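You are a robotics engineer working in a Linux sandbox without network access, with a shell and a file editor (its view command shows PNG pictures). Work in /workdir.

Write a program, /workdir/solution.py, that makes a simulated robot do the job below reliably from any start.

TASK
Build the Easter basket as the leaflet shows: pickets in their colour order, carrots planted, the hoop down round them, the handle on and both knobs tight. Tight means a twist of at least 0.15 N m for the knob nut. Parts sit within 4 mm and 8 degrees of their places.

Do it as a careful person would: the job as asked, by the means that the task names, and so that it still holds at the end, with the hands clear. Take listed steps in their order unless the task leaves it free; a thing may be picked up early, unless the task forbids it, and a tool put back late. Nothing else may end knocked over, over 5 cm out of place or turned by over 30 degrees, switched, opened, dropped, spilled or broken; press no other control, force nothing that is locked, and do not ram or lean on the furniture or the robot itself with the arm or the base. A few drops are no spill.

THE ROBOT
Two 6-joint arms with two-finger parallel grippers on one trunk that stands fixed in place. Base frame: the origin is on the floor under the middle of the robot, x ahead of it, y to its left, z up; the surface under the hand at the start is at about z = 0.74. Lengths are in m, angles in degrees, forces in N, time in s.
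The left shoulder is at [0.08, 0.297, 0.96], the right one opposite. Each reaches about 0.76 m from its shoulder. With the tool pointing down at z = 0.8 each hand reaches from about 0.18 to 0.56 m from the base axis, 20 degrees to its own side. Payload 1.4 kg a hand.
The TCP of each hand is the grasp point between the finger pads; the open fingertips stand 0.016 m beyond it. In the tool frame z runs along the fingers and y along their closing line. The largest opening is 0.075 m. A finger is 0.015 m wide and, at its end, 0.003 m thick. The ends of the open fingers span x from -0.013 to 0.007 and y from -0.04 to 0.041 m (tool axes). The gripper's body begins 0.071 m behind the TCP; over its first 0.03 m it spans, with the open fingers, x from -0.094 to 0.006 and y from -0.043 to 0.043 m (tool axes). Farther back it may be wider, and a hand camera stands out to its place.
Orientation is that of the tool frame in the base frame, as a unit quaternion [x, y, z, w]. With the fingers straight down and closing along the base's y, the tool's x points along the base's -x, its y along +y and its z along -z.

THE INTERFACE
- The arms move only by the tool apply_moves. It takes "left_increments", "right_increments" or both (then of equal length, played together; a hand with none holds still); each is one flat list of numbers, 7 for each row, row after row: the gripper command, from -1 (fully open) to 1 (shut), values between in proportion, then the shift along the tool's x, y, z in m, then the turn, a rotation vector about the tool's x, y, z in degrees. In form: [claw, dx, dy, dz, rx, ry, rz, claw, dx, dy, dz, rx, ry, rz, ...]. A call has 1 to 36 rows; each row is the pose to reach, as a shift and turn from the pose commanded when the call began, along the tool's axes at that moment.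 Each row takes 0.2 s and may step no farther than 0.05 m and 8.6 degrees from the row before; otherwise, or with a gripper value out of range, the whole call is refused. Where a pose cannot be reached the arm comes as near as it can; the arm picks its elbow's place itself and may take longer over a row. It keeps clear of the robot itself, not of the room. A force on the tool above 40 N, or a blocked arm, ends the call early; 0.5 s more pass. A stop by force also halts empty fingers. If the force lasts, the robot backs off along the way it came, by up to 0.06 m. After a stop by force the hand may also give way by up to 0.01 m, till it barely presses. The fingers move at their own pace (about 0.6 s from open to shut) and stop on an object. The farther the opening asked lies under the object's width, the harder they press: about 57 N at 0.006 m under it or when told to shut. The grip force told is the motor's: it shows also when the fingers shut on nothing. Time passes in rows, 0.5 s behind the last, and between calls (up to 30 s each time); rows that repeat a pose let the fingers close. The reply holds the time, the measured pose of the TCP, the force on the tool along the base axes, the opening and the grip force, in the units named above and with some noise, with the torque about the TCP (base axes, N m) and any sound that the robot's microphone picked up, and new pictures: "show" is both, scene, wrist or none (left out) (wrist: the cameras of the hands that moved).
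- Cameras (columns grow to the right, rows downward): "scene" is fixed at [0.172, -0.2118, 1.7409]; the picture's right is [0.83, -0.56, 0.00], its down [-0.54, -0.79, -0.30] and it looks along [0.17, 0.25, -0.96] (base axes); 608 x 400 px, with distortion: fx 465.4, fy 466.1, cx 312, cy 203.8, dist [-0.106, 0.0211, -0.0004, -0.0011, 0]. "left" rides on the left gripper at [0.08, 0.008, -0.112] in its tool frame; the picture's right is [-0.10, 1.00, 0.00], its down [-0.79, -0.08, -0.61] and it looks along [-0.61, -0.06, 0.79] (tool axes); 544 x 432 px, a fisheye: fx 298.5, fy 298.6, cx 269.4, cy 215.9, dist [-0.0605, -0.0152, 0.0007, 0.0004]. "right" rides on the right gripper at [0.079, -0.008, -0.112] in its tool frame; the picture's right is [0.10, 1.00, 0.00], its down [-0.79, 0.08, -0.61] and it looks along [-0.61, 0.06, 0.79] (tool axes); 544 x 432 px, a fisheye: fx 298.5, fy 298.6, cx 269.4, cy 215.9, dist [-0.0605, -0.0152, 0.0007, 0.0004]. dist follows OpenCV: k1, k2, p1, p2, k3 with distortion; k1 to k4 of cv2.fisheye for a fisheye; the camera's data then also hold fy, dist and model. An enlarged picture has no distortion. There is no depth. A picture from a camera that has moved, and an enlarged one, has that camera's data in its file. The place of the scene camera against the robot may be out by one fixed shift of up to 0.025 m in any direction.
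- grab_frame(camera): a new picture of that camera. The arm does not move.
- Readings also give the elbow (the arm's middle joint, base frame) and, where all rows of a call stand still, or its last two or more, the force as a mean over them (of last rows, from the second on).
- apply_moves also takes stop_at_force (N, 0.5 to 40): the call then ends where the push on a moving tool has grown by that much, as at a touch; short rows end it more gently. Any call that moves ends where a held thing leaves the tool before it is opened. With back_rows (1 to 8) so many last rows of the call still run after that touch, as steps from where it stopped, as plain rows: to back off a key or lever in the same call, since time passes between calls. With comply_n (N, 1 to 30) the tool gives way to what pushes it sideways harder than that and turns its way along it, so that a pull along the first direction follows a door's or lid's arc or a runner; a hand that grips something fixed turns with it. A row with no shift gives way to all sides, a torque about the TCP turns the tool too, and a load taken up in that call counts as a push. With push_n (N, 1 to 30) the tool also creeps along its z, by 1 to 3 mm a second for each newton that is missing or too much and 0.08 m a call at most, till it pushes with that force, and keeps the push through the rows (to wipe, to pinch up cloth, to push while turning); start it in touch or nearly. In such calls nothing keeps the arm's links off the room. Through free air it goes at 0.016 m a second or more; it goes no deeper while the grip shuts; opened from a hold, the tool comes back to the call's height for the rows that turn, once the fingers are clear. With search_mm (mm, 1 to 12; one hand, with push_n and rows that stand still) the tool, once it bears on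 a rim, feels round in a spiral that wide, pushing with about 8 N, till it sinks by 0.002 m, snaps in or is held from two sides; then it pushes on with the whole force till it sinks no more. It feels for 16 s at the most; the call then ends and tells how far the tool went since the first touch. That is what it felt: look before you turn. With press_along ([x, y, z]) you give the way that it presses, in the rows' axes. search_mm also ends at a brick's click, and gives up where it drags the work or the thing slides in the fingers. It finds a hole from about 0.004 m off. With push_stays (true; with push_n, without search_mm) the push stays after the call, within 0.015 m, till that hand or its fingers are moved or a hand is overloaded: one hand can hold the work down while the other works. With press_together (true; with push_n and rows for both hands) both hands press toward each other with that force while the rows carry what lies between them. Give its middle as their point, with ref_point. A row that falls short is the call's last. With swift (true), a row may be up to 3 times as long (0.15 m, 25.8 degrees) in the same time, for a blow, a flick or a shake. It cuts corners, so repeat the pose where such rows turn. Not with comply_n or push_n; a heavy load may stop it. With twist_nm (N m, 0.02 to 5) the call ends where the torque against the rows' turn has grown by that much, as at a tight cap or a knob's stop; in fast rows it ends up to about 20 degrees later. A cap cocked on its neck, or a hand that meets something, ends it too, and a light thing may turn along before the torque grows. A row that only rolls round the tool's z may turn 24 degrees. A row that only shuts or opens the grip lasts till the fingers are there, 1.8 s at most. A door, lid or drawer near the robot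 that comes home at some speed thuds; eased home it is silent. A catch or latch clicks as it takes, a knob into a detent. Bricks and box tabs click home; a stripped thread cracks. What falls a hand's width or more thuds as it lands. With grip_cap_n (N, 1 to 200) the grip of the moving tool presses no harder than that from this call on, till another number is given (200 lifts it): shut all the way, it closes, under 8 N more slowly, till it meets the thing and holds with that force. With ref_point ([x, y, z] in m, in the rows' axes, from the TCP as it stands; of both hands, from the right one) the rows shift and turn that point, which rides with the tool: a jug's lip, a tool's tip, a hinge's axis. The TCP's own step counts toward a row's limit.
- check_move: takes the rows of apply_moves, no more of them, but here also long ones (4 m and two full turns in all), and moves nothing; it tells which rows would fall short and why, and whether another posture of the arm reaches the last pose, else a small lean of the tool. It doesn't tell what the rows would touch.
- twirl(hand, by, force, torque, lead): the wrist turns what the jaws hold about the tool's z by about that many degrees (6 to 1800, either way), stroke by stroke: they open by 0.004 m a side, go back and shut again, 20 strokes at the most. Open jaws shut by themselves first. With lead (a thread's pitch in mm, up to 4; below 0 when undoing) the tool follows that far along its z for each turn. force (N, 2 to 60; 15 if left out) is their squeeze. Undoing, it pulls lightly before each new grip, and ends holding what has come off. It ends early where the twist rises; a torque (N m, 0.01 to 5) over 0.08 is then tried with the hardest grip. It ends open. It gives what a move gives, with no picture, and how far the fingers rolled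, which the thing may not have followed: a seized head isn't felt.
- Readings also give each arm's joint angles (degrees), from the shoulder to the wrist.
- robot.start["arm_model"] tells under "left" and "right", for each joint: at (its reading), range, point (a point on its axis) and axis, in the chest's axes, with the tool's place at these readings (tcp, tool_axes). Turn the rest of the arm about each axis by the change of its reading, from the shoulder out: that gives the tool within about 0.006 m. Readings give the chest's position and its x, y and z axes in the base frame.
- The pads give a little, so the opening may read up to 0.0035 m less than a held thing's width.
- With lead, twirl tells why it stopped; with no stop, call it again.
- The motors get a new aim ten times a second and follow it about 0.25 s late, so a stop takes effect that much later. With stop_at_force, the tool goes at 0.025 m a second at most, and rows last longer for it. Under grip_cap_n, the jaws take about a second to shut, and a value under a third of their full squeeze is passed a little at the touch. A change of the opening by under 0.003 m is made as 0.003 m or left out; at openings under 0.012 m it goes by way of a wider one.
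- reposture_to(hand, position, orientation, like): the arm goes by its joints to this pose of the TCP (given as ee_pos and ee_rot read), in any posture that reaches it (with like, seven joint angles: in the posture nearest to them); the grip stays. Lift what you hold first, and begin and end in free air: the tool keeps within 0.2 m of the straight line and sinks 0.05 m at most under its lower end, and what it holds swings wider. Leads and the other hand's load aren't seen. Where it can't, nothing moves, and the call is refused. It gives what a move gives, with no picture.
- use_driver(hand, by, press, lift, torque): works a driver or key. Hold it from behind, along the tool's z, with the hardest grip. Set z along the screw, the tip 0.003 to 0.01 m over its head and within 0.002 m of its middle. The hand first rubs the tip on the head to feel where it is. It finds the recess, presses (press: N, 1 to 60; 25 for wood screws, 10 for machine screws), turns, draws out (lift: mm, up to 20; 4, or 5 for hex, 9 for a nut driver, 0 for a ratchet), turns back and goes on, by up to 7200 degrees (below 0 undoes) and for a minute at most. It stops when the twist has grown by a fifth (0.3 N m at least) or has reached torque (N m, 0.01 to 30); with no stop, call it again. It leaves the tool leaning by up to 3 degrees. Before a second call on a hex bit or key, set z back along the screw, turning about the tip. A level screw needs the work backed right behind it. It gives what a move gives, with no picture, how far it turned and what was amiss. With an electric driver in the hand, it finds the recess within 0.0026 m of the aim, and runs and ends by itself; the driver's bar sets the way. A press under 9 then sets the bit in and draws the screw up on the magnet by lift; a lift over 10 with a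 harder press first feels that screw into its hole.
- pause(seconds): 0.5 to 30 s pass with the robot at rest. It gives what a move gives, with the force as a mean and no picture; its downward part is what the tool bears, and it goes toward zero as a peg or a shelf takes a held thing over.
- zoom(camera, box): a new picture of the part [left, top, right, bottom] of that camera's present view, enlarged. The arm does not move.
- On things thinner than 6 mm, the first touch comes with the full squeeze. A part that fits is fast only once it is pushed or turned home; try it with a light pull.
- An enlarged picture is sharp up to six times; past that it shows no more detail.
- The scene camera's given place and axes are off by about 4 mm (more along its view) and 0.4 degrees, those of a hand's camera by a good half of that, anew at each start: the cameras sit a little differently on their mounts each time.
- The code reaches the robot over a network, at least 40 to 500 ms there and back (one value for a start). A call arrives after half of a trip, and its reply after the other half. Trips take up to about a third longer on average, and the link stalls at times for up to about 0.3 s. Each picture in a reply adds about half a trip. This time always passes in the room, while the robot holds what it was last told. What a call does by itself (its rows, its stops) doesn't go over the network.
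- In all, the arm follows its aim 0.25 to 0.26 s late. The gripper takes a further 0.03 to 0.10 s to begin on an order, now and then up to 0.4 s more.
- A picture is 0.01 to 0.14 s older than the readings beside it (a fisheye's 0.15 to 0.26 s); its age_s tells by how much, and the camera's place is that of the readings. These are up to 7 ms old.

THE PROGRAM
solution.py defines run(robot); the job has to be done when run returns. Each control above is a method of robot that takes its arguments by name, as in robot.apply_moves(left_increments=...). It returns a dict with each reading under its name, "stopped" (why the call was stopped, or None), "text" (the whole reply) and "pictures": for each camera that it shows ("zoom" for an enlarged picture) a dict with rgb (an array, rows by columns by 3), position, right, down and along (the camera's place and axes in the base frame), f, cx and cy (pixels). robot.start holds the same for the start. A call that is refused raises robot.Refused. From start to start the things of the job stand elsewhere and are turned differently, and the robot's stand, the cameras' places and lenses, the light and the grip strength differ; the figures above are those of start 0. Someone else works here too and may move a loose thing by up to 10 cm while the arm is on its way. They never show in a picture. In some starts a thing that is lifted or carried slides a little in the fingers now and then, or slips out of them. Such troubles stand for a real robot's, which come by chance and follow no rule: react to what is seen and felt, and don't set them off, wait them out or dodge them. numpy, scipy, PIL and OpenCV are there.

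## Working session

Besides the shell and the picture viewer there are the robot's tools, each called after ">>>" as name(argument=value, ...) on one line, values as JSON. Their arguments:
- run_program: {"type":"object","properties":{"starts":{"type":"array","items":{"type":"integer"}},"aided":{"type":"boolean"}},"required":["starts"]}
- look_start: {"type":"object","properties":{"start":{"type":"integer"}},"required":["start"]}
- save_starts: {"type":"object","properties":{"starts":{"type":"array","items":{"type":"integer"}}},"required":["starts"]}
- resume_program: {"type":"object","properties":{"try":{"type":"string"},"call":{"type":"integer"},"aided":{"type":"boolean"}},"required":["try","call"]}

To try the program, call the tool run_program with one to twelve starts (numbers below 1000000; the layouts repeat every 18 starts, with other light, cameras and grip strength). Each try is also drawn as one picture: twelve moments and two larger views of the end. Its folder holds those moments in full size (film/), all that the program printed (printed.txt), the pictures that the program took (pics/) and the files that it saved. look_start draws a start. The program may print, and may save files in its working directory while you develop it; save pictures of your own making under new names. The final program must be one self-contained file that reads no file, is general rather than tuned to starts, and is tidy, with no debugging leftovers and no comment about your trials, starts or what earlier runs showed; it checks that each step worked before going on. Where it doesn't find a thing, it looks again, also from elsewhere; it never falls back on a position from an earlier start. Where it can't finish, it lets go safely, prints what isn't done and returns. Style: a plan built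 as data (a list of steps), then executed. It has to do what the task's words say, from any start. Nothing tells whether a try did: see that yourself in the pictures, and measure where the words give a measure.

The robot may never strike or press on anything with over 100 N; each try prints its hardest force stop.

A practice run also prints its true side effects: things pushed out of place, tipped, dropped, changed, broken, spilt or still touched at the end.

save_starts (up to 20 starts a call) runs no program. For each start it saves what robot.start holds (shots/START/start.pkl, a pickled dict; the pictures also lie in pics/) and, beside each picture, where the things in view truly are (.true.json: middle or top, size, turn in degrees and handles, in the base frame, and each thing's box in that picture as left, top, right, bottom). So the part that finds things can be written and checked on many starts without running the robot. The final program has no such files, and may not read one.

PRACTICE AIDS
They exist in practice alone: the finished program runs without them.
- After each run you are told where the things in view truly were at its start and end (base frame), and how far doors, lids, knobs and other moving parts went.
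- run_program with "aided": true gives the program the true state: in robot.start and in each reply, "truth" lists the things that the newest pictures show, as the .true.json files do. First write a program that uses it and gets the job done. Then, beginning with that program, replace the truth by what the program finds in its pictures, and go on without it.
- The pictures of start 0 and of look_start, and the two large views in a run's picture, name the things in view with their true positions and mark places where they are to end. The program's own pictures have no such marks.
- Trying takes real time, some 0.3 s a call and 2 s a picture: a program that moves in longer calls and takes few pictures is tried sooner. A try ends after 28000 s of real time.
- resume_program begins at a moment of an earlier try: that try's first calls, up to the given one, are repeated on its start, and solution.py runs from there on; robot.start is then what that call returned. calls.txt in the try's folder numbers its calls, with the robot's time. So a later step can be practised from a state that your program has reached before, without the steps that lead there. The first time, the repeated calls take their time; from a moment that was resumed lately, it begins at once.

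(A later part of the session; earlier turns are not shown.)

```bash
cd /workdir && cat src/e_belief.py src/f_hand.py
```

```text
# ---------------------------------------------------------------- what is believed

def doubt(millimetres, degrees):
    """The covariance of a nudge, from its spreads along and about the three axes."""
    return np.diag(np.r_[np.broadcast_to(millimetres, 3) * MM, np.broadcast_to(degrees, 3) * DEG] ** 2)


def seen_from(a):
    """Turns a nudge of a frame into the nudge of the frame that rides on it at a."""
    back, (x, y, z) = a[:3, :3].T, a[:3, 3]
    return np.block([[back, back @ np.array([[0, z, -y], [-z, 0, x], [y, -x, 0]])], [np.zeros((3, 3)), back]])


def doubt_at(a, millimetres, degrees):
    """The same doubt of a frame, for the frame that rides on it at a."""
    return seen_from(a) @ doubt(millimetres, degrees) @ seen_from(a).T


class Belief:
    """One Kalman filter over the errors of the arms, the cameras and all things."""

    def __init__(self):
        self.cover, self.members = np.zeros((0, 0)), []

    def enrol(self, member, cover):
        start = len(self.cover)
        self.cover = block_diag(self.cover, cover)
        self.members.append(member)
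        return slice(start, len(self.cover))

    def relation(self, a, b):
        """The pose of b in a (None: the room), and how it hangs on the errors."""
        if a is None:
            return b.pose(), b.slope()
        place = inverse(a.pose()) @ b.pose()
        return place, b.slope() - seen_from(place) @ a.slope()

    def expect(self, a, b):
        place, slope = self.relation(a, b)
        return place, slope @ self.cover @ slope.T

    def learn(self, a, b, place, information, pull=np.zeros(6)):
        """Take in that b is at `place` in a."""
        total = np.zeros(len(self.cover))
        for _ in range(3):
            now, slope = self.relation(a, b)
            shared = self.cover @ slope.T
            gain = shared @ np.linalg.inv(information @ slope @ shared + np.eye(6))
            step = gain @ (information @ (gap(now, place) + slope @ total) + pull) - total
            total += step
            for member in self.members:
                member.correct(step[member.block])
        self.cover = self.cover - gain @ information @ shared.T
        self.cover = (self.cover + self.cover.T) / 2


class Node:
    """A frame that is believed to be at `at` in its parent."""

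    def __init__(self, belief, at, cover, parent=None):
        self.belief, self.at, self.parent = belief, at, parent
        self.block = belief.enrol(self, cover)

    def pose(self):
        return self.parent.pose() @ self.at if self.parent else self.at

    def slope(self):
        slope = seen_from(self.at) @ self.parent.slope() if self.parent else np.zeros((6, len(self.belief.cover)))
        slope[:, self.block] += np.eye(6)
        return slope

    def correct(self, step):
        self.at = nudged(self.at, step)

    def loosen(self, cover):
        self.belief.cover[self.block, self.block] += cover

    def put(self, parent, at, cover):
        self.parent, self.at = parent, at
        self.belief.cover[self.block] = self.belief.cover[:, self.block] = 0
        self.loosen(cover)

    def pass_to(self, parent):
        """Ride on another parent from now on, without moving."""
        at, slope = self.belief.relation(parent, self)
        change = np.eye(len(self.belief.cover))
        change[self.block] = slope
        self.belief.cover = change @ self.belief.cover @ change.T
        self.parent, self.at = parent, at

    def rides_on(self, other):
        return self.parent is not None and (self.parent is other or self.parent.rides_on(other))


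class Thing(Node):
    def __init__(self, belief, kind):
        super().__init__(belief, np.eye(4), np.zeros((6, 6)))
        self.kind, self.name = kind, kind.name
        self.found, self.seat = False, None

    @property
    def shape(self):
        pinched = self.name == "carrot" and isinstance(self.parent, Arm)
        return carrot_shape(round(self.parent.width * 2) / 2) if pinched else self.kind.shape

    def put(self, parent, at, cover):
        super().put(parent, at, cover)
        self.seat = None

    def loosen(self, cover):
        free = np.r_[np.ones(5), not self.kind.round]
        super().loosen(cover * free * free[:, None])

    def middle(self):
        return carry(self.pose(), self.shape.middle)

    def corners(self):
        return carry(self.pose(), self.shape.corners)

    def depth(self):
        """How far (mm) it must be lifted to be out of its seat."""
        return max(self.seat.levels, default=0) - self.seat.miss(self)[1] if self.seat else 0.0

    def unrest(self):
        """How it may have moved unnoticed: in the fingers, in its seat, or on the table."""
        if isinstance(self.parent, Arm):
            return doubt_at(self.at, (4, 0.5, 4), (1.5, 7, 1.5))
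        if self.parent:
            return doubt((0.6, 0.6, 3), 3)
        return doubt_at(pose(self.at[:3, :3]), (6, 6, 0), (0, 0, 5))


class Arm:
    """Where the tool truly is, given the motors' readings: a model whose errors the pictures teach."""

    SPREADS = {"offset": np.array([1.5, 1.2, 1.5, 2.5, 2.5, 1.5]), "scale": np.full(6, 0.012),
               "sag": np.array([0, 0.1, 0.3, 0.5, 0.2, 0]), "backlash": np.full(6, 0.04),
               "footing": np.r_[np.array([6, 4, 3]) * MM, np.array([0.35, 0.35, 0]) * DEG],
               "lean": np.array([0.5, 1.2, 0.3, 0.4, 1.0, 0.2]) * DEG,
               "hand": np.r_[np.full(3, 0.5 * MM), np.array([0.2, 0.2, 0.8]) * DEG],
               "slack": np.r_[np.full(3, 0.45 * MM), np.full(3, 0.13 * DEG)]}
    BACKLASH = np.array([0.16, 0.08, 0.04, 0.03, 0.07, 0.04])
    MIDDLE = np.array([0, 30, 75, 60, 0, 0])
    WEIGHTS = ((1, (0, 0, 0.13), 14), (2, (0.12, 0, 0.05), 10), (3, (0, 0, -0.05), 4.5), (4, (0, 0, 0), 4), (5, (0, 0, -0.07), 7))

    def __init__(self, belief, name, q):
        self.belief, self.name, self.parent = belief, name, None
        self.q, self.play = q, np.zeros(6)
        self.spread = np.array(list(self.SPREADS.values()))
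        self.error = np.zeros(self.spread.size)
        self.block = belief.enrol(self, np.eye(self.spread.size))
        self._pose = self._slope = None

    def weight_on_joints(self, q):
        frames, torque = links(self.name, q), np.zeros(6)
        for link, point, weight in self.WEIGHTS:
            place = carry(frames[link], point)
            for j in range(1, min(link, 4) + 1):
                lever, axis = place - frames[j][:3, 3], frames[j][:3, 0 if j == 4 else 1]
                torque[j] += weight * (lever[0] * axis[1] - lever[1] * axis[0])
        return torque

    def truly(self, q, play, error=None, load=None):
        error = self.error if error is None else error
        load = self.weight_on_joints(q) if load is None else load
        offset, scale, sag, backlash, footing, lean, hand, slack = error.reshape(-1, 6) * self.spread
        frames = links(self.name, q + offset + scale * (q - self.MIDDLE) + sag * load - (self.BACKLASH + backlash) * play)
        tool = frames[-1]
        tool[:3, :3] = turn(frames[0][:3, :3] @ lean[:3] + lean[3:]) @ tool[:3, :3]
        foot = shift(*SHOULDER_AT[self.name])
        return nudged(nudged(foot, footing) @ inverse(foot) @ tool, hand + slack)

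    def reading_for(self, target, play=np.zeros(6)):
        """The joint readings at which the tool is truly at the target."""
        told = target
        for _ in range(4):
            q = joints_for(self.name, told)
            told = tool_at(self.name, q) @ inverse(self.truly(q, play)) @ target
        return joints_for(self.name, told)

    def pose(self):
        if self._pose is None:
            self._pose = self.truly(self.q, self.play)
        return self._pose

    def slope(self):
        if self._slope is None:
            load = self.weight_on_joints(self.q)
            self._slope = np.array([gap(self.pose(), self.truly(self.q, self.play, self.error + step, load)) / 1e-3
                                    for step in np.eye(len(self.error)) * 1e-3]).T
        slope = np.zeros((6, len(self.belief.cover)))
        slope[:, self.block] = self._slope
        return slope

    def correct(self, step):
        self.error, self._pose = self.error + step, None

    def rides_on(self, other):
        return False

    def moved_to(self, q):
        change = q - self.q
        kept = np.exp(-np.linalg.norm(change) / 12 - min(np.linalg.norm(change), 0.5) / 10)
        slack = slice(self.block.stop - 6, self.block.stop)
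        self.belief.cover[slack] *= kept
        self.belief.cover[:, slack] *= kept
        self.belief.cover[slack, slack] += np.eye(6) * (1 - kept ** 2)
        self.error[-6:] *= kept
        self.q, self.play = q, np.clip(self.play + change / 0.15, -1, 1)
        self._pose = self._slope = None


# ---------------------------------------------------------------- moving

class Trouble(Exception):
    """A step did not go as meant; it may be tried again."""


class Stopped(Trouble):
    """The robot ended a move early."""


def told_pose(reply, hand):
    return pose(Rotation.from_quat(reply[hand + "_ee_rot"]).as_matrix(), reply[hand + "_ee_pos"])


class Hand(Arm):
    """An arm with its gripper, led so that the friction of its joints is made up for."""

    FRICTION = np.array([0.27, 0.75, 0.45, 0.55, 0.48, 0.4])

    def __init__(self, cell, name, reply):
        super().__init__(cell.belief, name, joints_for(name, told_pose(reply, name)))
        self.cell, self.aim, self.opening = cell, told_pose(reply, name), 75.0
        self.lead = np.array([-self.FRICTION, self.FRICTION]) + (0, -0.05, -0.15, 0, 0, 0)
        self.side = 1 if name == "left" else -1
        self.grasp = None
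        self.read(reply)

    def read(self, reply):
        self.moved_to(joints_for(self.name, told_pose(reply, self.name)))
        self.width, self.squeeze = reply[self.name + "_width"] / MM, reply[self.name + "_grip_force"]
        self.force, self.moment = np.array(reply[self.name + "_force"]), np.array(reply[self.name + "_moment"])

    def held(self):
        return next((t for t in self.cell.things if t.parent is self), None)

    def holds(self, grasp):
        return grasp.holding[0] < self.width < grasp.holding[1] and self.squeeze > 4

    def body(self, opening=None):
        parts = [(hand_shape(round(self.width if opening is None else opening)), np.eye(4))]
        return Body(parts + [(t.shape, inverse(self.pose()) @ t.pose()) for t in self.cell.things if t.rides_on(self)])

    def skin(self):
        """Points on the hand and round the forearm."""
        elbow, wrist = (frame[:3, 3] for frame in links(self.name, self.q)[2:4])
        forearm = np.linspace(elbow, wrist, 8)[:, None] + block((-1, 1), (-1, 1), (-1, 1)) * 25 * MM
        return np.vstack([carry(self.pose(), hand_shape(round(self.width)).skin), *forearm])

    def slack(self, tools):
        """Degrees left to the nearest joint limit at these true poses."""
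        offset, footing = self.error.reshape(-1, 6)[[0, 4]] * self.spread[[0, 4]]
        return slack_of(joints_for(self.name, shift(*-footing[:3]) @ tools) - offset)

    def room(self, body, tool, cloud, enough=30 * MM, floor=TABLE):
        """How far the hand at that pose, and the end of its forearm, stay from the cloud and the table."""
        frames = links(self.name, joints_for(self.name, tool))
        forearm = np.linspace(frames[3][:3, 3], frames[2][:3, 3], 6)[:3]
        near = cloud[cloud[:, 2] > forearm[:, 2].min() - 40 * MM - enough]
        apart = np.linalg.norm(near[:, None] - forearm, axis=-1).min(initial=1.0)
        return min(body.clearance(tool, cloud, enough, floor), apart - 40 * MM)

    def aims(self, path):
        """The commands that bring the joints through these readings, and the way each joint goes last."""
        rest, way, aims = self.q.copy(), np.zeros(6), []
        for q in path:
            moves = abs(q - rest) > 0.025
            way, rest = np.where(moves, np.sign(q - rest), way), np.where(moves, q, rest)
            aims.append(tool_at(self.name, rest + self.lead.mean(0) + way * (self.lead[1] - self.lead[0]) / 2))
        return aims, way

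    def send(self, aims, opening=None, **options):
        """Command these poses, one row each."""
        todo, self.opening = list(aims), self.opening if opening is None else opening
        longest = np.array([0.048, 8.3 * DEG]) * (3 if options.get("swift") else 1)
        while todo:
            rows, last = [], np.zeros(6)
            while todo and len(rows) < 36 * 7 and np.linalg.norm(last[3:]) < 179 * DEG - longest[1]:
                step = gap(self.aim, todo[0])
                size = max(*np.linalg.norm((step - last).reshape(2, 3), axis=1) / longest, 1)
                last = last + (step - last) / size
                todo = todo if size > 1 else todo[1:]
                rows += [1 - self.opening / 37.5, *last[:3], *last[3:] / DEG]
            reply = self.cell.call("apply_moves", **{self.name + "_increments": [float(v) for v in rows]}, **options)
            self.aim = nudged(self.aim, last)
            behind = np.linalg.norm(gap(self.aim, tool_at(self.name, self.q)).reshape(2, 3), axis=1)
            if reply["stopped"] or "short" in reply["text"] or (behind > (30 * MM, 8 * DEG)).any():
                self.aim = tool_at(self.name, self.q)
                if "commanded pose is now" not in reply["text"]:
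                    self.begin_anew()
                raise Stopped(f"the {self.name} arm stopped: {reply['stopped'] or 'it fell short'}")

    def begin_anew(self):
        """Make the present pose the commanded one."""
        turned = Rotation.from_matrix(self.aim[:3, :3]).as_quat()
        self.cell.call("reposture_to", hand=self.name, position=self.aim[:3, 3].tolist(), orientation=turned.tolist())

    def follow(self, path, opening=None, free=False, **options):
        """Go through these joint readings; in free air, learn from what is missing at the end."""
        if slack_of(np.array(path)).min() < min(-2, slack_of(self.q) - 0.5):
            raise Trouble("out of reach")
        (aims, way), moved = self.aims(path), abs(path[-1] - self.q) > 0.5
        self.send(aims, opening, **options)
        if free:
            self.lead += np.clip(path[-1] - self.q, -0.4, 0.4) * moved * np.where([way < 0, way > 0], 0.3, 0.1)

    def line(self, target, stride):
        """Joint readings along a straight line to a true pose, that far apart."""
        start = self.pose()
        step = gap(start, target)
        n = int(max(np.linalg.norm(step[:3]), np.linalg.norm(step[3:]) * 0.15) / stride) + 1
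        play = np.clip(self.play + (self.reading_for(target, self.play) - self.q) / 0.15, -1, 1)
        return [self.reading_for(blend(start, target, k / n), play) for k in range(1, n + 1)]

    def sweep(self, tools, **options):
        """Go through these true poses, one to a row."""
        path, play = [self.q], self.play
        for tool in tools:
            play = np.clip(play + (self.reading_for(tool, play) - path[-1]) / 0.15, -1, 1)
            path.append(self.reading_for(tool, play))
        self.follow(path[1:], **options)

    def glide(self, target, stride=6 * MM, free=False, **options):
        self.follow(self.line(target, stride), free=free, **options)

    def grip(self, opening, **options):
        self.send([self.aim], opening, **options)

    def ease(self):
        """Stop pressing on whatever is touched."""
        self.follow([self.q])

    def raised(self, tool, height):
        """That much higher, with the fingers swung outward or inward as far as the reach asks."""
        out = unit((tool[:3, 3] - SHOULDER_AT[self.name]) * (1, 1, 0))
        tools = np.array([pose(turn(np.cross(out, (0, 0, a * DEG))) @ tool[:3, :3], tool[:3, 3] + (0, 0, height))
                          for a in sorted(range(-30, 70, 2), key=abs)])
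        slack = self.slack(tools)
        return tools[np.argmax(slack >= min(3, slack.max()))]

    def detours(self, target):
        """Lists of poses by which the hand might get to the target, the plainest first."""
        start, rng = self.pose(), np.random.default_rng(0)
        ends = sorted((start[2, 3], target[2, 3]))
        yield [target]
        for top in (ends[0] + 0.03, ends[0] + 0.06, *(ends[1] + np.array([0.02, 0.04, 0.07, 0.1, 0.13, 0.16, 0.2]))):
            up, down = ([self.raised(end, h) for h in np.linspace(0, top - end[2, 3], int((top - end[2, 3]) / 0.03) + 2)[1:]]
                        if top > end[2, 3] else [] for end in (start, target))
            yield up + down[::-1] + [target]
        for _ in range(150):
            up, down = ([self.raised(shift(*aside * part) @ end, rise * part) for part in (0.3, 1)]
                        for end, aside, rise in zip((start, target), rng.normal(size=(2, 2)) * 0.04, rng.uniform(0.03, 0.2, 2)))
            yield up + down[::-1] + [target]

    def route(self, target, opening=None):
        """Joint readings, one to a row, of a way to the target that keeps clear of everything."""
        body, cloud = self.body(max(self.width, opening or 0)), self.cell.cloud(self)
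        ends = [(end[:3, 3], self.room(body, end, cloud)) for end in (self.pose(), target)]
        swing = max(0.12, np.linalg.norm(body.corners[body.corners[:, 2] > -0.05], axis=1).max())

        def rows(vias):
            path, here = [], self.q
            for via in vias:
                there, part = self.reading_for(via), 0.0
                if slack_of(there) < -1.5:
                    return None
                sweep = np.linalg.norm(gap(tool_at(self.name, here), tool_at(self.name, there)).reshape(2, 3), axis=1) @ (1, swing)
                while part < 1:
                    tool = self.truly(here + (there - here) * part, self.play)
                    room = self.room(body, tool, cloud, 50 * MM)
                    if room < min(14 * MM, *(min(0.7 * c, c) - MM + 0.15 * np.linalg.norm(tool[:3, 3] - p) for p, c in ends)):
                        return None
                    part = min(1, part + min(max(0.8 * room, 6 * MM) / (sweep + 1e-6), 7 / (abs(there - here).max() + 1e-6)))
                    path.append(here + (there - here) * part)
                here = there
            return path

        path = next(filter(None, map(rows, self.detours(target))), None)
        if path is None:
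            raise Trouble("no free way")
        return path

    def travel(self, target, opening=None):
        path = self.route(target, opening)
        self.follow(path + path[-1:], opening, free=True)

    def park(self):
        rest = shift(0.25, 0.45 * self.side, 1.0) @ grasp_frame(30 * self.side)
        if np.linalg.norm(gap(self.pose(), rest)[:3]) > 0.05:
            self.travel(rest)
```

```bash
cd /workdir && cat src/g_cell.py src/h_plan.py
```

```text
# ---------------------------------------------------------------- looking

class Cell:
    """The robot, its cameras and the things before it."""

    def __init__(self, robot):
        self.robot, self.belief, self.things, self.kinds = robot, Belief(), [], kinds()
        self.hands = {name: Hand(self, name, robot.start) for name in HANDS}
        self.lenses = {name: Lens(picture) for name, picture in robot.start["pictures"].items()}
        self.balance = {name: table_tone(picture) for name, picture in robot.start["pictures"].items()}
        self.mounts = {name: inverse(told_pose(robot.start, name)) @ self.lenses[name].told for name in HANDS}
        self.cameras = {name: Node(self.belief, self.mounts[name], doubt(2.2, 0.25), self.hands[name]) for name in HANDS}
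        self.cameras["scene"] = Node(self.belief, self.lenses["scene"].told, doubt(15, 0.5))
        self.trunk, self.backdrop = self.add("trunk"), self.add("backdrop")
        self.trunk.found, self.ground = True, np.zeros((0, 2))

    def add(self, kind):
        self.things.append(Thing(self.belief, self.kinds[kind]))
        return self.things[-1]

    def call(self, method, **arguments):
        try:
            reply = getattr(self.robot, method)(**arguments)
        except self.robot.Refused as refusal:
            raise Trouble(f"{method} was refused: {refusal}") from None
        for name, hand in self.hands.items():
            if name + "_force" in reply:
                hand.read(reply)
        return reply

    def cloud(self, hand, without=None):
        """Surface points of all that stands in this hand's way, less a thing and what rides on it."""
        parts = [carry(t.pose(), t.shape.skin) for t in self.things
                 if t.found and not t.rides_on(hand) and t is not without and not t.rides_on(without)]
        return np.vstack(parts + [other.skin() for other in self.hands.values() if other is not hand])

    def note_ground(self, *things):
        """Where a part of the kit has stood is free table; the leaflet stands behind all of that."""
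        self.ground = np.vstack([self.ground] + [t.corners()[:, :2] for t in things])
        self.backdrop.at, self.backdrop.found = shift(self.ground[:, 0].max() + 18 * MM, 0, TABLE), True

    def view(self, camera, points=None):
        """A new picture, enlarged on these points of the room if any are given."""
        if points is None:
            picture = self.call("grab_frame", camera=camera)["pictures"][camera]
        else:
            lens = self.lenses[camera]
            pixels = lens.project(carry(inverse(self.cameras[camera].pose()), points))
            half = np.clip(np.ptp(pixels, axis=0).max() / 2 + 10, 46, 150)
            middle = np.clip((pixels.min(0) + pixels.max(0)) / 2, half, lens.size - half)
            picture = self.call("zoom", camera=camera, box=[int(v) for v in (*middle - half, *middle + half)])["pictures"]["zoom"]
        view = View(camera, picture, self.balance[camera])
        if camera in self.hands:
            self.hands[camera].moved_to(joints_for(camera, view.told @ inverse(self.mounts[camera])))
        return view

    def screens(self, camera, node):
        """The things that may hide a node from a camera at that pose."""
        return [(t.shape, inverse(node.pose() if t.rides_on(node) else camera) @ t.pose(), t.rides_on(node))
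                for t in self.things if (t.found or t.rides_on(node)) and t not in (node, self.backdrop)]

    def fit(self, view, node, shape, spread):
        camera = self.cameras[view.camera].pose()
        hands = [(hand_shape(round(h.width)), inverse(camera) @ h.pose(), False) for h in self.hands.values() if h is not node]
        return track(view, shape, inverse(camera) @ node.pose(), spread + doubt(0.15, 0.1), self.screens(camera, node) + hands)

    def accept(self, view, node, fit):
        soften = np.linalg.inv(np.eye(6) + fit.information @ doubt(0.08, 0.06))
        self.belief.learn(self.cameras[view.camera], node, fit.place, soften @ fit.information, soften @ fit.pull)

    def measure(self, view, thing):
        """Learn a thing's pose from a view. False if it is not about where it is believed, None if it is out of sight."""
        expected, spread = self.belief.expect(self.cameras[view.camera], thing)
        fit = self.fit(view, thing, thing.shape, spread)
        if fit.count < (15 if fit.seen > 0.1 else 40) or np.trace(spread[:3, :3]) > (thing.shape.size / 2) ** 2:
            return None
        if fit.share < 0.85:
            wider = self.fit(view, thing, thing.shape, spread + thing.unrest())
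            fit = wider if wider.share > fit.share + 0.06 and wider.count > 0.6 * fit.count else fit
        if fit.fair < 0.7:
            return False
        if fit.share < 0.45:
            return None
        if fit.surprise(expected, spread + doubt(0.15, 0.1), thing.unrest()) > 14:
            thing.loosen(thing.unrest())
        self.accept(view, thing, fit)
        return True

    def measure_fingers(self, view):
        hand = self.hands[view.camera]
        fit = self.fit(view, hand, hand_shape(round(hand.width)), self.belief.expect(self.cameras[view.camera], hand)[1])
        if fit.share > 0.7:
            self.accept(view, hand, fit)

    def overlaps(self, thing):
        """Whether the thing is believed to be where another one is."""
        body = Body([(thing.shape, np.eye(4))])
        others = [carry(t.pose(), t.shape.skin) for t in self.things
                  if t.found and t not in (thing, self.backdrop, self.trunk, thing.parent) and not t.rides_on(thing)]
        twins = [t for t in self.things if t.found and t is not thing and t.kind is thing.kind]
        return (any(np.linalg.norm(t.middle() - thing.middle()) < 12 * MM for t in twins)
                or bool(others) and body.clearance(thing.pose(), np.vstack(others), floor=0) < -6 * MM)

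    def spot(self, view, thing, allowed, rests):
        """Look for a thing all over a view."""
        camera, best, before = self.cameras[view.camera], (0.74, None, None), thing.pose()
        for guess in likely_poses(view, camera.pose(), thing.kind, rests, allowed):
            guess = max(guess @ thing.kind.variants, key=lambda turned: (turned * before)[:3, :3].sum())
            thing.put(None, guess, np.zeros((6, 6)))
            fit = self.fit(view, thing, thing.shape, doubt_at(pose(guess[:3, :3]), (4, 4, 6), (1.5, 1.5, 4)))
            merit = fit.share * min(1, 0.5 + fit.seen)
            if fit.count >= 25 and merit > best[0] and not self.overlaps(thing):
                best = merit, guess, fit
        _, guess, fit = best
        if fit is not None:
            thing.put(None, guess, doubt_at(pose(guess[:3, :3]), (60, 60, 0.2), (0.05, 0.05, 30)))
            thing.found = fit.surprise(*self.belief.expect(camera, thing), doubt(100, 30)) < 30
        if thing.found:
            self.accept(view, thing, fit)
        else:
            thing.put(None, before, np.zeros((6, 6)))
        return thing.found


# ---------------------------------------------------------------- choosing hands, grasps and stops on the way

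class Seat:
    """A pose in a host (None: the room) to which a thing is lowered.

    `levels` are the heights above it (mm) at which the thing passes an edge, `release` the one at which it is let go,
    `marks` the points of the thing to watch meanwhile.
    """

    def __init__(self, host, at, levels=(), release=0.0, marks=((0, 0, 10),), kind=None):
        self.host, self.at, self.levels, self.release, self.marks, self.kind = host, at, levels, release, marks, kind
        self.hover = max(levels, default=0) + 16

    def pose(self):
        return self.host.pose() @ self.at if self.host else self.at

    def miss(self, thing):
        """How far the thing is off: sideways and upward in mm, and its lean and turn in degrees."""
        off = inverse(self.pose()) @ thing.pose()
        turned = wrapped(yaw_of(off), 360 / len(thing.kind.variants)) * (not thing.kind.round)
        return np.array([np.linalg.norm(off[:2, 3]) / MM, off[2, 3] / MM, lean_of(off), turned])


HAND_CORNERS = np.array([(x, y * s, z, 1000) for s in (-1, 1) for x, y, z in (
    (6, 16, 16), (-3, 16, 16), (-21, 18, -4), (-96, 43, -47), (6, 43, -60), (104, 24, -114), (-82, 27, -205))]).T * MM


def reach_costs(hand, seats, grasps, variants, margin=2.5):
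    """How ill each grasp suits the arm at each seat, in each of the thing's equal turns; infinite if not at all."""
    poses = np.array([at_mm(z=seat.release) @ seat.pose() for seat in seats])
    tools = poses[:, None, None] @ (variants @ np.array([g.at for g in grasps])[:, None])
    above = np.array([at_mm(z=seat.hover - seat.release) for seat in seats])[:, None, None] @ tools
    behind = tools @ np.array([at_mm(z=-g.approach) for g in grasps])[:, None]
    slack = np.min([hand.slack(t) for t in (tools, above, behind)], 0)
    cost = np.array([g.cost for g in grasps])[:, None] + 2.5 * np.exp(-np.maximum(slack, 0) / 6)
    return np.where((slack > margin) & ((tools[..., 2, :] @ HAND_CORNERS).min(-1) > TABLE - 0.5 * MM), cost, np.inf)


def crowding(cell, hand, thing, seat, grasp, variant, cloud):
    """How ill a grasp suits the surroundings of a seat: how near it comes to them, and how much they hide."""
    place = at_mm(z=seat.release) @ seat.pose()
    riders = [carry(place @ inverse(thing.pose()) @ t.pose(), t.shape.skin) for t in cell.things if t.rides_on(thing)]
    cloud, body, tool = np.vstack([cloud, *riders]), open_hand(round(grasp.open)), place @ variant @ grasp.at
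    room = hand.room(open_hand(round(grasp.width)), tool, cloud, 10 * MM, floor=0)
    for near in (tool, tool @ at_mm(z=-grasp.approach / 2), tool @ at_mm(z=-grasp.approach),
                 *(at_mm(z=h) @ tool for h in np.arange(seat.hover - seat.release, 0, -20))):
        room = min(room, hand.room(body, near, cloud, 10 * MM, floor=0))
        if room < 1.5 * MM:
            return np.inf
    camera = at_mm(z=8) @ tool @ cell.mounts[hand.name]
    screens = [screen for screen in cell.screens(camera, thing) if not screen[2]]
    outline = Outline(cell.lenses[hand.name], thing.shape, inverse(camera) @ at_mm(z=8) @ place, screens, 1)
    return 4 * (1 - room / (10 * MM)) ** 2 + 6 * max(0.85 - outline.count / max(outline.whole, 1), 0)


@functools.lru_cache(maxsize=None)
def open_hand(opening):
    return Body([(hand_shape(opening), np.eye(4))])


def plan_moves(cell, thing, goal, stops):
    """The cheapest way to get a thing to its goal: its cost, and (seat, hand, grasp, variant) for each take and put."""
    hands, grasps, variants = list(cell.hands.values()), list(thing.kind.grasps), thing.kind.variants
    seats = [Seat(None, thing.pose(), [thing.depth()]), goal, *stops]
    costs = np.stack([reach_costs(hand, seats, grasps, variants) for hand in hands], 1)
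    if thing.parent in hands:
        grasps.append(copy.copy(thing.parent.grasp))
        grasps[-1].at, grasps[-1].cost = inverse(thing.at), 0.0
        held = [reach_costs(hand, seats, grasps[-1:], variants, 0 if hand is thing.parent else np.inf) for hand in hands]
        costs = np.concatenate([costs, np.stack(held, 1)], 2)
        costs[0] = np.inf
        costs[0, hands.index(thing.parent), -1, 0] = 0
    costs[1] += np.array([3.0 * g.rough for g in grasps])[:, None]
    checked, clouds = costs == 0, [cell.cloud(hand, thing) for hand in hands]
    for _ in range(600):
        best = costs.min(-1).reshape(len(seats), -1)
        to_go = np.where(np.arange(len(seats)) == 1, 0, np.inf)
        for _ in range(4):
            holding = (best + to_go[:, None]).min(0)
            to_go[2:] = (best[2:] + holding).min(1) + 7
        total, here, moves = (best[0] + holding).min(), 0, []
        if not np.isfinite(total):
            break
        while here != 1 and len(moves) < 10:
            way = (best[here] + holding).argmin()
            there = (best[:, way] + to_go).argmin()
            moves += [(s, *divmod(way, len(grasps))) for s in (here, there)]
            here = there
        moves = [(*move, costs[move].argmin()) for move in moves]
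        if all(checked[move] for move in moves):
            return total, [(seats[s], hands[h], grasps[g], variants[v]) for s, h, g, v in moves]
        for s, h, g, v in {move for move in moves if not checked[move]}:
            costs[s, h, g, v] += crowding(cell, hands[h], thing, seats[s], grasps[g], variants[v], clouds[h]) - 0.2
            checked[s, h, g, v] = True
    return np.inf, []


def table_room(cell, without=(), taken=()):
    """For each cell of AREA, how far it is from the things, from outlines that are taken, and from unknown table."""
    def filled(points):
        image = np.zeros(AREA.shape[:2], np.uint8)
        return cv2.fillConvexPoly(image, cv2.convexHull(np.stack(cell_of(points)[::-1], -1).astype(np.int32)), 1)

    free = cv2.dilate(filled(cell.ground), np.ones((9, 9), np.uint8))
    standing = [t for t in cell.things if t.found and t.kind.paint not in ("trunk", "leaflet") and t.parent is None]
    for points in [t.corners() for t in standing if t not in without] + list(taken):
        free[filled(points) > 0] = 0
    return cv2.distanceTransform(free, cv2.DIST_L2, 5) * GRID


def resting_places(room, kind, rest, stride, turns):
    """Poses all over the table in which a thing could rest, and the room that each leaves round it."""
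    footprint = np.unique(np.rint(carry(rest, kind.shape.skin)[:, :2] / (2 * GRID)), axis=0) * 2 * GRID
    spots = AREA[::stride, ::stride][room[::stride, ::stride] > 0]
    poses = [lying(x, y, yaw) @ rest for yaw in turns for x, y in spots]
    left = [room[cell_of(spots[:, None] + footprint @ about("z", yaw)[:2, :2].T)].min(1) for yaw in turns]
    return np.array(poses), np.concatenate(left)
```

```bash
cd /workdir && cat src/i_job.py src/j_hands.py
```

```text
# ---------------------------------------------------------------- the work

class Lost(Trouble):
    """A thing is not where it was believed to be."""

    def __init__(self, thing):
        super().__init__(f"the {thing.name} is not where it was")
        thing.found = False


SEATED = doubt((0.4, 0.4, 0.4), (1.5, 1.5, 1.0))
LOOKOUTS = ((0.30, 0.23, 0, -5), (0.30, 0.04, -15, -5), (0.42, 0.12, -10, 12))
SPARE_LOOKOUTS = ((0.36, 0.30, -60, 10), (0.34, -0.02, 30, 10), (0.45, 0.2, -90, 20), (0.27, 0.12, -70, 0))
KIT_AREA = (abs(AREA - (0.42, -0.04)) < (0.29, 0.42)).all(-1)


class Finder:
    """Finds the things of the kit, at first and whenever one has got away."""

    def __init__(self, robot):
        self.cell = cell = Cell(robot)
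        self.hands = list(cell.hands.values())
        self.loose = [cell.add(kind) for kind in ("base", "picket rack", "carrot rack", "hoop", "handle", "knob nut", "knob nut")]
        self.base, self.picket_rack, self.carrot_rack = self.loose[:3]
        self.pickets = [cell.add(colour + " picket") for colour in COLOURS * 2]
        self.carrots = [cell.add("carrot") for _ in RACK_HOLES]
        self.rack_slots = [Seat(self.picket_rack, at, [12.7]) for at in RACK_SLOTS]
        self.rack_holes = [Seat(self.carrot_rack, at, [12.7]) for at in RACK_HOLES]
        self.goals = []
        for thing, seat in zip(self.pickets + self.carrots, self.rack_slots + self.rack_holes):
            self.settle(thing, seat)

    @staticmethod
    def settle(thing, seat, variant=np.eye(4)):
        thing.put(seat.host, seat.at @ variant, SEATED)
        thing.seat = seat

    def rise(self, hand):
        """Straight up, till the hand and what it holds are above the whole kit."""
        low = carry(hand.pose(), hand.body().corners)[:, 2].min()
        for height in np.diff(np.linspace(0, max(TABLE + 0.2 - low, 0), 3)):
            if height > 5 * MM:
                hand.glide(hand.raised(hand.pose(), height), 12 * MM)

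    def scene_views(self, middles, size):
        for hand in self.hands:
            self.rise(hand)
            hand.park()
        for middle in middles:
            yield self.cell.view("scene", np.r_[middle[:2], TABLE] + ring(size / 2, 0))

    def lookout_views(self, lookouts, hands):
        for hand in hands:
            for x, y, yaw, tilt in lookouts:
                tool = shift(x, y * hand.side, 0.97) @ grasp_frame(yaw * hand.side, tilt)
                try:
                    hand.travel(hand.raised(tool, 0.07 * bool(hand.held())), None if hand.held() else 75)
                except Trouble:
                    continue
                yield self.wide_view(hand)
            hand.park()

    def wide_view(self, hand):
        view = self.cell.view(hand.name)
        if not hand.held():
            self.cell.measure_fingers(view)
        return view

    def colours_in(self, view):
        """How much of each colour a view shows at the top of each picket in the rack."""
        back = inverse(self.cell.cameras[view.camera].pose())
        tops = np.array([carry(back @ seat.pose(), block((-6, 0, 6), (0,), (68, 74, 80)) * MM) for seat in self.rack_slots])
        return np.array([(sampled(view.painted(c), view.project(tops)) * view.shows(tops)).mean(1) for c in COLOURS * 2])

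    def survey(self):
        """Find everything, and let both arms learn their errors from it."""
        cell, colours = self.cell, np.zeros((8, 8))
        views = itertools.chain(self.scene_views([(0.42, y) for y in (0.15, -0.03, -0.21)], 0.5),
                                self.lookout_views(LOOKOUTS, self.hands[::-1]), [None],
                                self.lookout_views(SPARE_LOOKOUTS, self.hands))
        for view in views:
            order = linear_sum_assignment(-colours)[1]
            if view is None and all(t.found for t in self.loose) and colours[range(8), order].min() > 0.7:
                break
            for thing in sorted(self.loose, key=lambda t: not t.found) if view else ():
                if thing.found:
                    cell.measure(view, thing)
                elif cell.spot(view, thing, KIT_AREA, thing.kind.rests[:1]):
                    for rider in cell.things:
                        rider.found |= rider.rides_on(thing)
            if view and self.picket_rack.found:
                colours += self.colours_in(view)
        for hand in self.hands:
            hand.park()
        missing = [t.name for t in self.loose if not t.found]
        if missing:
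            raise Trouble("not found: " + ", ".join(missing))
        for picket, slot in zip(self.pickets, order):
            self.settle(picket, self.rack_slots[slot])
        cell.note_ground(*self.loose)

    def free_seats(self, thing):
        """The empty slots or holes that the thing would go into."""
        family = next((group for group in (self.pickets, self.carrots) if thing in group), [thing])
        seats = self.rack_slots if thing in self.pickets else self.rack_holes if thing in self.carrots else []
        seats = seats + [goal for goal in self.goals if goal.kind in [t.kind for t in family]]
        return [seat for seat in seats if not any(t.seat is seat for t in self.cell.things if t is not thing)]

    def near_views(self, point):
        for hand in self.hands:
            if np.linalg.norm((hand.pose()[:3, 3] - point)[:2]) < 0.25:
                self.rise(hand)
                yield self.wide_view(hand)

    def in_a_seat(self, view, thing):
        before = thing.pose()
        for seat in self.free_seats(thing):
            self.settle(thing, seat)
            if seat.host.found and self.cell.measure(view, thing):
                thing.found = True
                return True
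        thing.put(None, before, np.zeros((6, 6)))
        return False

    def locate(self, thing):
        """Find a thing again that is not where it was."""
        cell, last = self.cell, thing.middle()
        thing.put(None, thing.pose(), np.zeros((6, 6)))
        allowed = np.linalg.norm(AREA - last[:2], axis=-1) < 0.3
        hands = sorted(self.hands, key=lambda hand: -hand.side * last[1])
        for view in itertools.chain(self.near_views(last), self.scene_views([last], 0.36),
                                    self.lookout_views(LOOKOUTS + SPARE_LOOKOUTS, hands)):
            self.measure_all(view)
            if cell.spot(view, thing, allowed, thing.kind.rests) or self.in_a_seat(view, thing):
                if thing in self.loose:
                    cell.note_ground(thing)
                return
        raise Trouble(f"the {thing.name} is nowhere to be seen")

    def measure_all(self, view, first=()):
        """Measure these things and then all that stand on the table; returns what came of the first."""
        seen = [self.cell.measure(view, thing) for thing in first]
        for thing in self.loose:
            if thing.found and thing.parent is None and thing not in first:
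                self.cell.measure(view, thing)
        return seen

    def call_witness(self, worker, marks, keep_out=np.zeros((0, 3))):
        """Bring the idle hand to where its camera sees the marks from another side; None if there is no such place."""
        hand = next(other for other in self.hands if other is not worker)
        middle, cloud, options = marks.mean(0), np.vstack([self.cell.cloud(hand), keep_out]), []
        first = unit((middle - self.cell.cameras[worker.name].pose()[:3, 3]) * (1, 1, 0))
        for yaw, dip, distance in itertools.product(range(0, 360, 15), (15, 25, 35, 45), (0.25, 0.3, 0.35, 0.42)):
            sight = (about("z", yaw) @ about("y", dip))[:3, 0]
            eye, frame = middle - distance * sight, grasp_frame(yaw, 68 - dip)
            tool = shift(*eye) @ frame @ shift(*-self.cell.mounts[hand.name][:3, 3])
            options.append((abs(sight @ first) + dip / 80 + 2 * distance, eye, tool))
        slack = hand.slack(np.array([tool for _, _, tool in options]))
        for _, eye, tool in sorted(itertools.compress(options, slack > 4), key=lambda option: option[0]):
            rays = np.linspace(marks + (eye - marks) * 0.12, eye, 30).reshape(-1, 3)
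            if (hand.room(open_hand(75), tool, cloud, 50 * MM) > 45 * MM
                    and worker.room(open_hand(round(worker.width)), worker.pose(), rays) > 5 * MM):
                with contextlib.suppress(Trouble):
                    hand.travel(tool, 75)
                    return hand
        return None

    def look(self, hand, *things, marks=None):
        """Measure things with a hand's camera, enlarged on the marks if there are any. Raises if one is gone."""
        things, seen = [thing for thing in things if thing], [None]
        if marks is not None:
            view = self.cell.view(hand.name, marks)
            seen = [self.cell.measure(view, thing) for thing in things]
        if marks is None or False in seen:
            seen = self.measure_all(self.wide_view(hand), things)
        if False in seen:
            raise Lost(things[seen.index(False)])
        return all(seen)


class Handler(Finder):
    """Takes things and puts them into their seats."""

    TRIES = ((0, 0), (0, 0), (0.7, 0), (-0.7, 0), (0, 0.7), (0, -0.7), (1, 1), (-1, -1), (1, -1), (-1, 1))

    def take(self, hand, thing, grasp, variant):
        def tool(back):
            return thing.pose() @ variant @ grasp.at @ at_mm(z=-back)

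        def aside():
            return np.linalg.norm(gap(tool(0), hand.pose())[:2])

        host, small = thing.parent, thing.shape.size < 0.12
        hand.travel(tool(grasp.approach), grasp.open)
        self.look(hand, host, thing)
        if aside() > 3 * MM:
            hand.glide(tool(grasp.approach), free=True)
            self.look(hand, host, thing)
        try:
            for back in (18, 0):
                hand.glide(tool(back), 4 * MM, free=back > 0)
                self.look(hand, host, thing, marks=thing.corners() if small else None)
            if aside() > 1.2 * MM:
                hand.glide(tool(0), 2 * MM)
            hand.grip(grasp.shut)
            if not hand.holds(grasp):
                raise Trouble(f"the fingers missed the {thing.name}")
        except Trouble:
            self.let_go(hand, grasp)
            raise
        self.hold(hand, thing, grasp, variant)

    def hold(self, hand, thing, grasp, variant):
        """The fingers have closed and centred the thing between them; lift it clear."""
        depth, host = thing.depth(), thing.parent
        off = gap(variant @ grasp.at, inverse(thing.pose()) @ hand.pose()) * (1, 0, 1, 0, 1, 0) * (not grasp.rough)
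        at = inverse(nudged(grasp.at if thing.kind.round else variant @ grasp.at, off))
        thing.put(hand, at, doubt_at(at, (1, 0.2, 1), (4, 3, 2) if grasp.rough else (0.3, 1.5, 0.4)))
        hand.grasp = grasp
        if host:
            self.jostle(host)
        hand.glide(at_mm(z=depth + 14) @ hand.pose(), 3 * MM)
        self.look(hand, host, thing, marks=thing.corners() if thing.shape.size < 0.12 else None)

    @staticmethod
    def jostle(thing):
        """A touch may have shifted what the thing stands on."""
        while thing.parent:
            thing = thing.parent
        thing.loosen(doubt_at(pose(thing.at[:3, :3]), (0.7, 0.7, 0), (0, 0, 0.4)))

    def let_go(self, hand, grasp):
        """Open, and draw the fingers back the way they came."""
        hand.ease()
        hand.grip(grasp.open)
        hand.glide(hand.raised(hand.pose() @ at_mm(z=-grasp.approach), 0), 5 * MM)

    def lower(self, hand, thing, seat, variant):
        """Bring a held thing over its seat and down past every edge on the way."""
        def tool(height, aside=(0, 0)):
            return at_mm(*aside, height) @ seat.pose() @ variant @ inverse(thing.at)

        hand.travel(tool(seat.hover))
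        self.look(hand, seat.host, thing)
        for level in seat.levels:
            for aside in self.TRIES:
                hand.glide(tool(level + 13, aside), 3 * MM)
                for mark in seat.marks:
                    around = carry(at_mm(z=level) @ seat.pose(), np.array(mark) * MM) + block((-25, 25), (-25, 25), (-12, 25)) * MM
                    self.look(hand, seat.host, thing, marks=around)
                hand.glide(tool(level - 8, aside), 4 * MM)
                self.jostle(seat.host)
                if seat.miss(thing)[1] < level - 3.5:
                    break
                thing.loosen(thing.unrest() / 25)
            else:
                hand.glide(tool(seat.hover), 3 * MM)
                raise Trouble(f"the {thing.name} does not go down")
        hand.glide(tool(seat.release - 3 * (seat.release == 0)), 2 * MM)
        if seat.miss(thing)[1] > seat.release + 4:
            hand.glide(tool(seat.hover), 3 * MM)
            raise Trouble(f"the {thing.name} stops short of its seat")

    def place(self, hand, thing, seat, variant):
        self.lower(hand, thing, seat, variant)
        if seat.host:
            self.settle(thing, seat, variant)
        else:
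            thing.put(None, seat.at @ variant, doubt_at(pose((seat.at @ variant)[:3, :3]), (3, 3, 0.2), (0.05, 0.05, 2)))
        self.let_go(hand, hand.grasp)
        self.look(hand, seat.host, thing)

    def stops(self, thing, goal):
        """Where the thing might be put down on its way, to be taken anew."""
        seats = [seat for seat in self.free_seats(thing) if seat is not goal and seat is not thing.seat]
        if thing is self.base:
            return []
        room, rng = table_room(self.cell, [thing]), np.random.default_rng(0)
        for rest in thing.kind.rests[thing in self.pickets + self.carrots:]:
            poses, left = resting_places(room, thing.kind, rest, 5, range(0, 360, 30))
            seats += [Seat(None, at) for at in rng.permutation(poses[left > 18 * MM])[:60]]
        return seats

    def moves_for(self, thing, goal):
        cost, moves = plan_moves(self.cell, thing, goal, [])
        return (cost, moves) if cost < 10 + 6 * bool(thing.parent in self.hands) else plan_moves(self.cell, thing, goal, self.stops(thing, goal))

    def bring(self, thing, goal, finish):
        """Take the thing and carry it to its goal, by way of stops if need be; `finish` puts it there."""
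        for _ in range(8):
            moves = self.moves_for(thing, goal)[1]
            if not moves:
                raise Trouble(f"no way to bring the {thing.name}")
            seat, hand, grasp, variant = moves[thing.parent in self.hands]
            for other in self.hands:
                if other is not hand:
                    other.park()
            if thing.parent is not hand:
                self.take(hand, thing, grasp, variant)
            elif seat is goal:
                return finish(hand, thing, seat, variant)
            else:
                self.place(hand, thing, seat, variant)
        raise Trouble(f"the {thing.name} does not get to its place")
```

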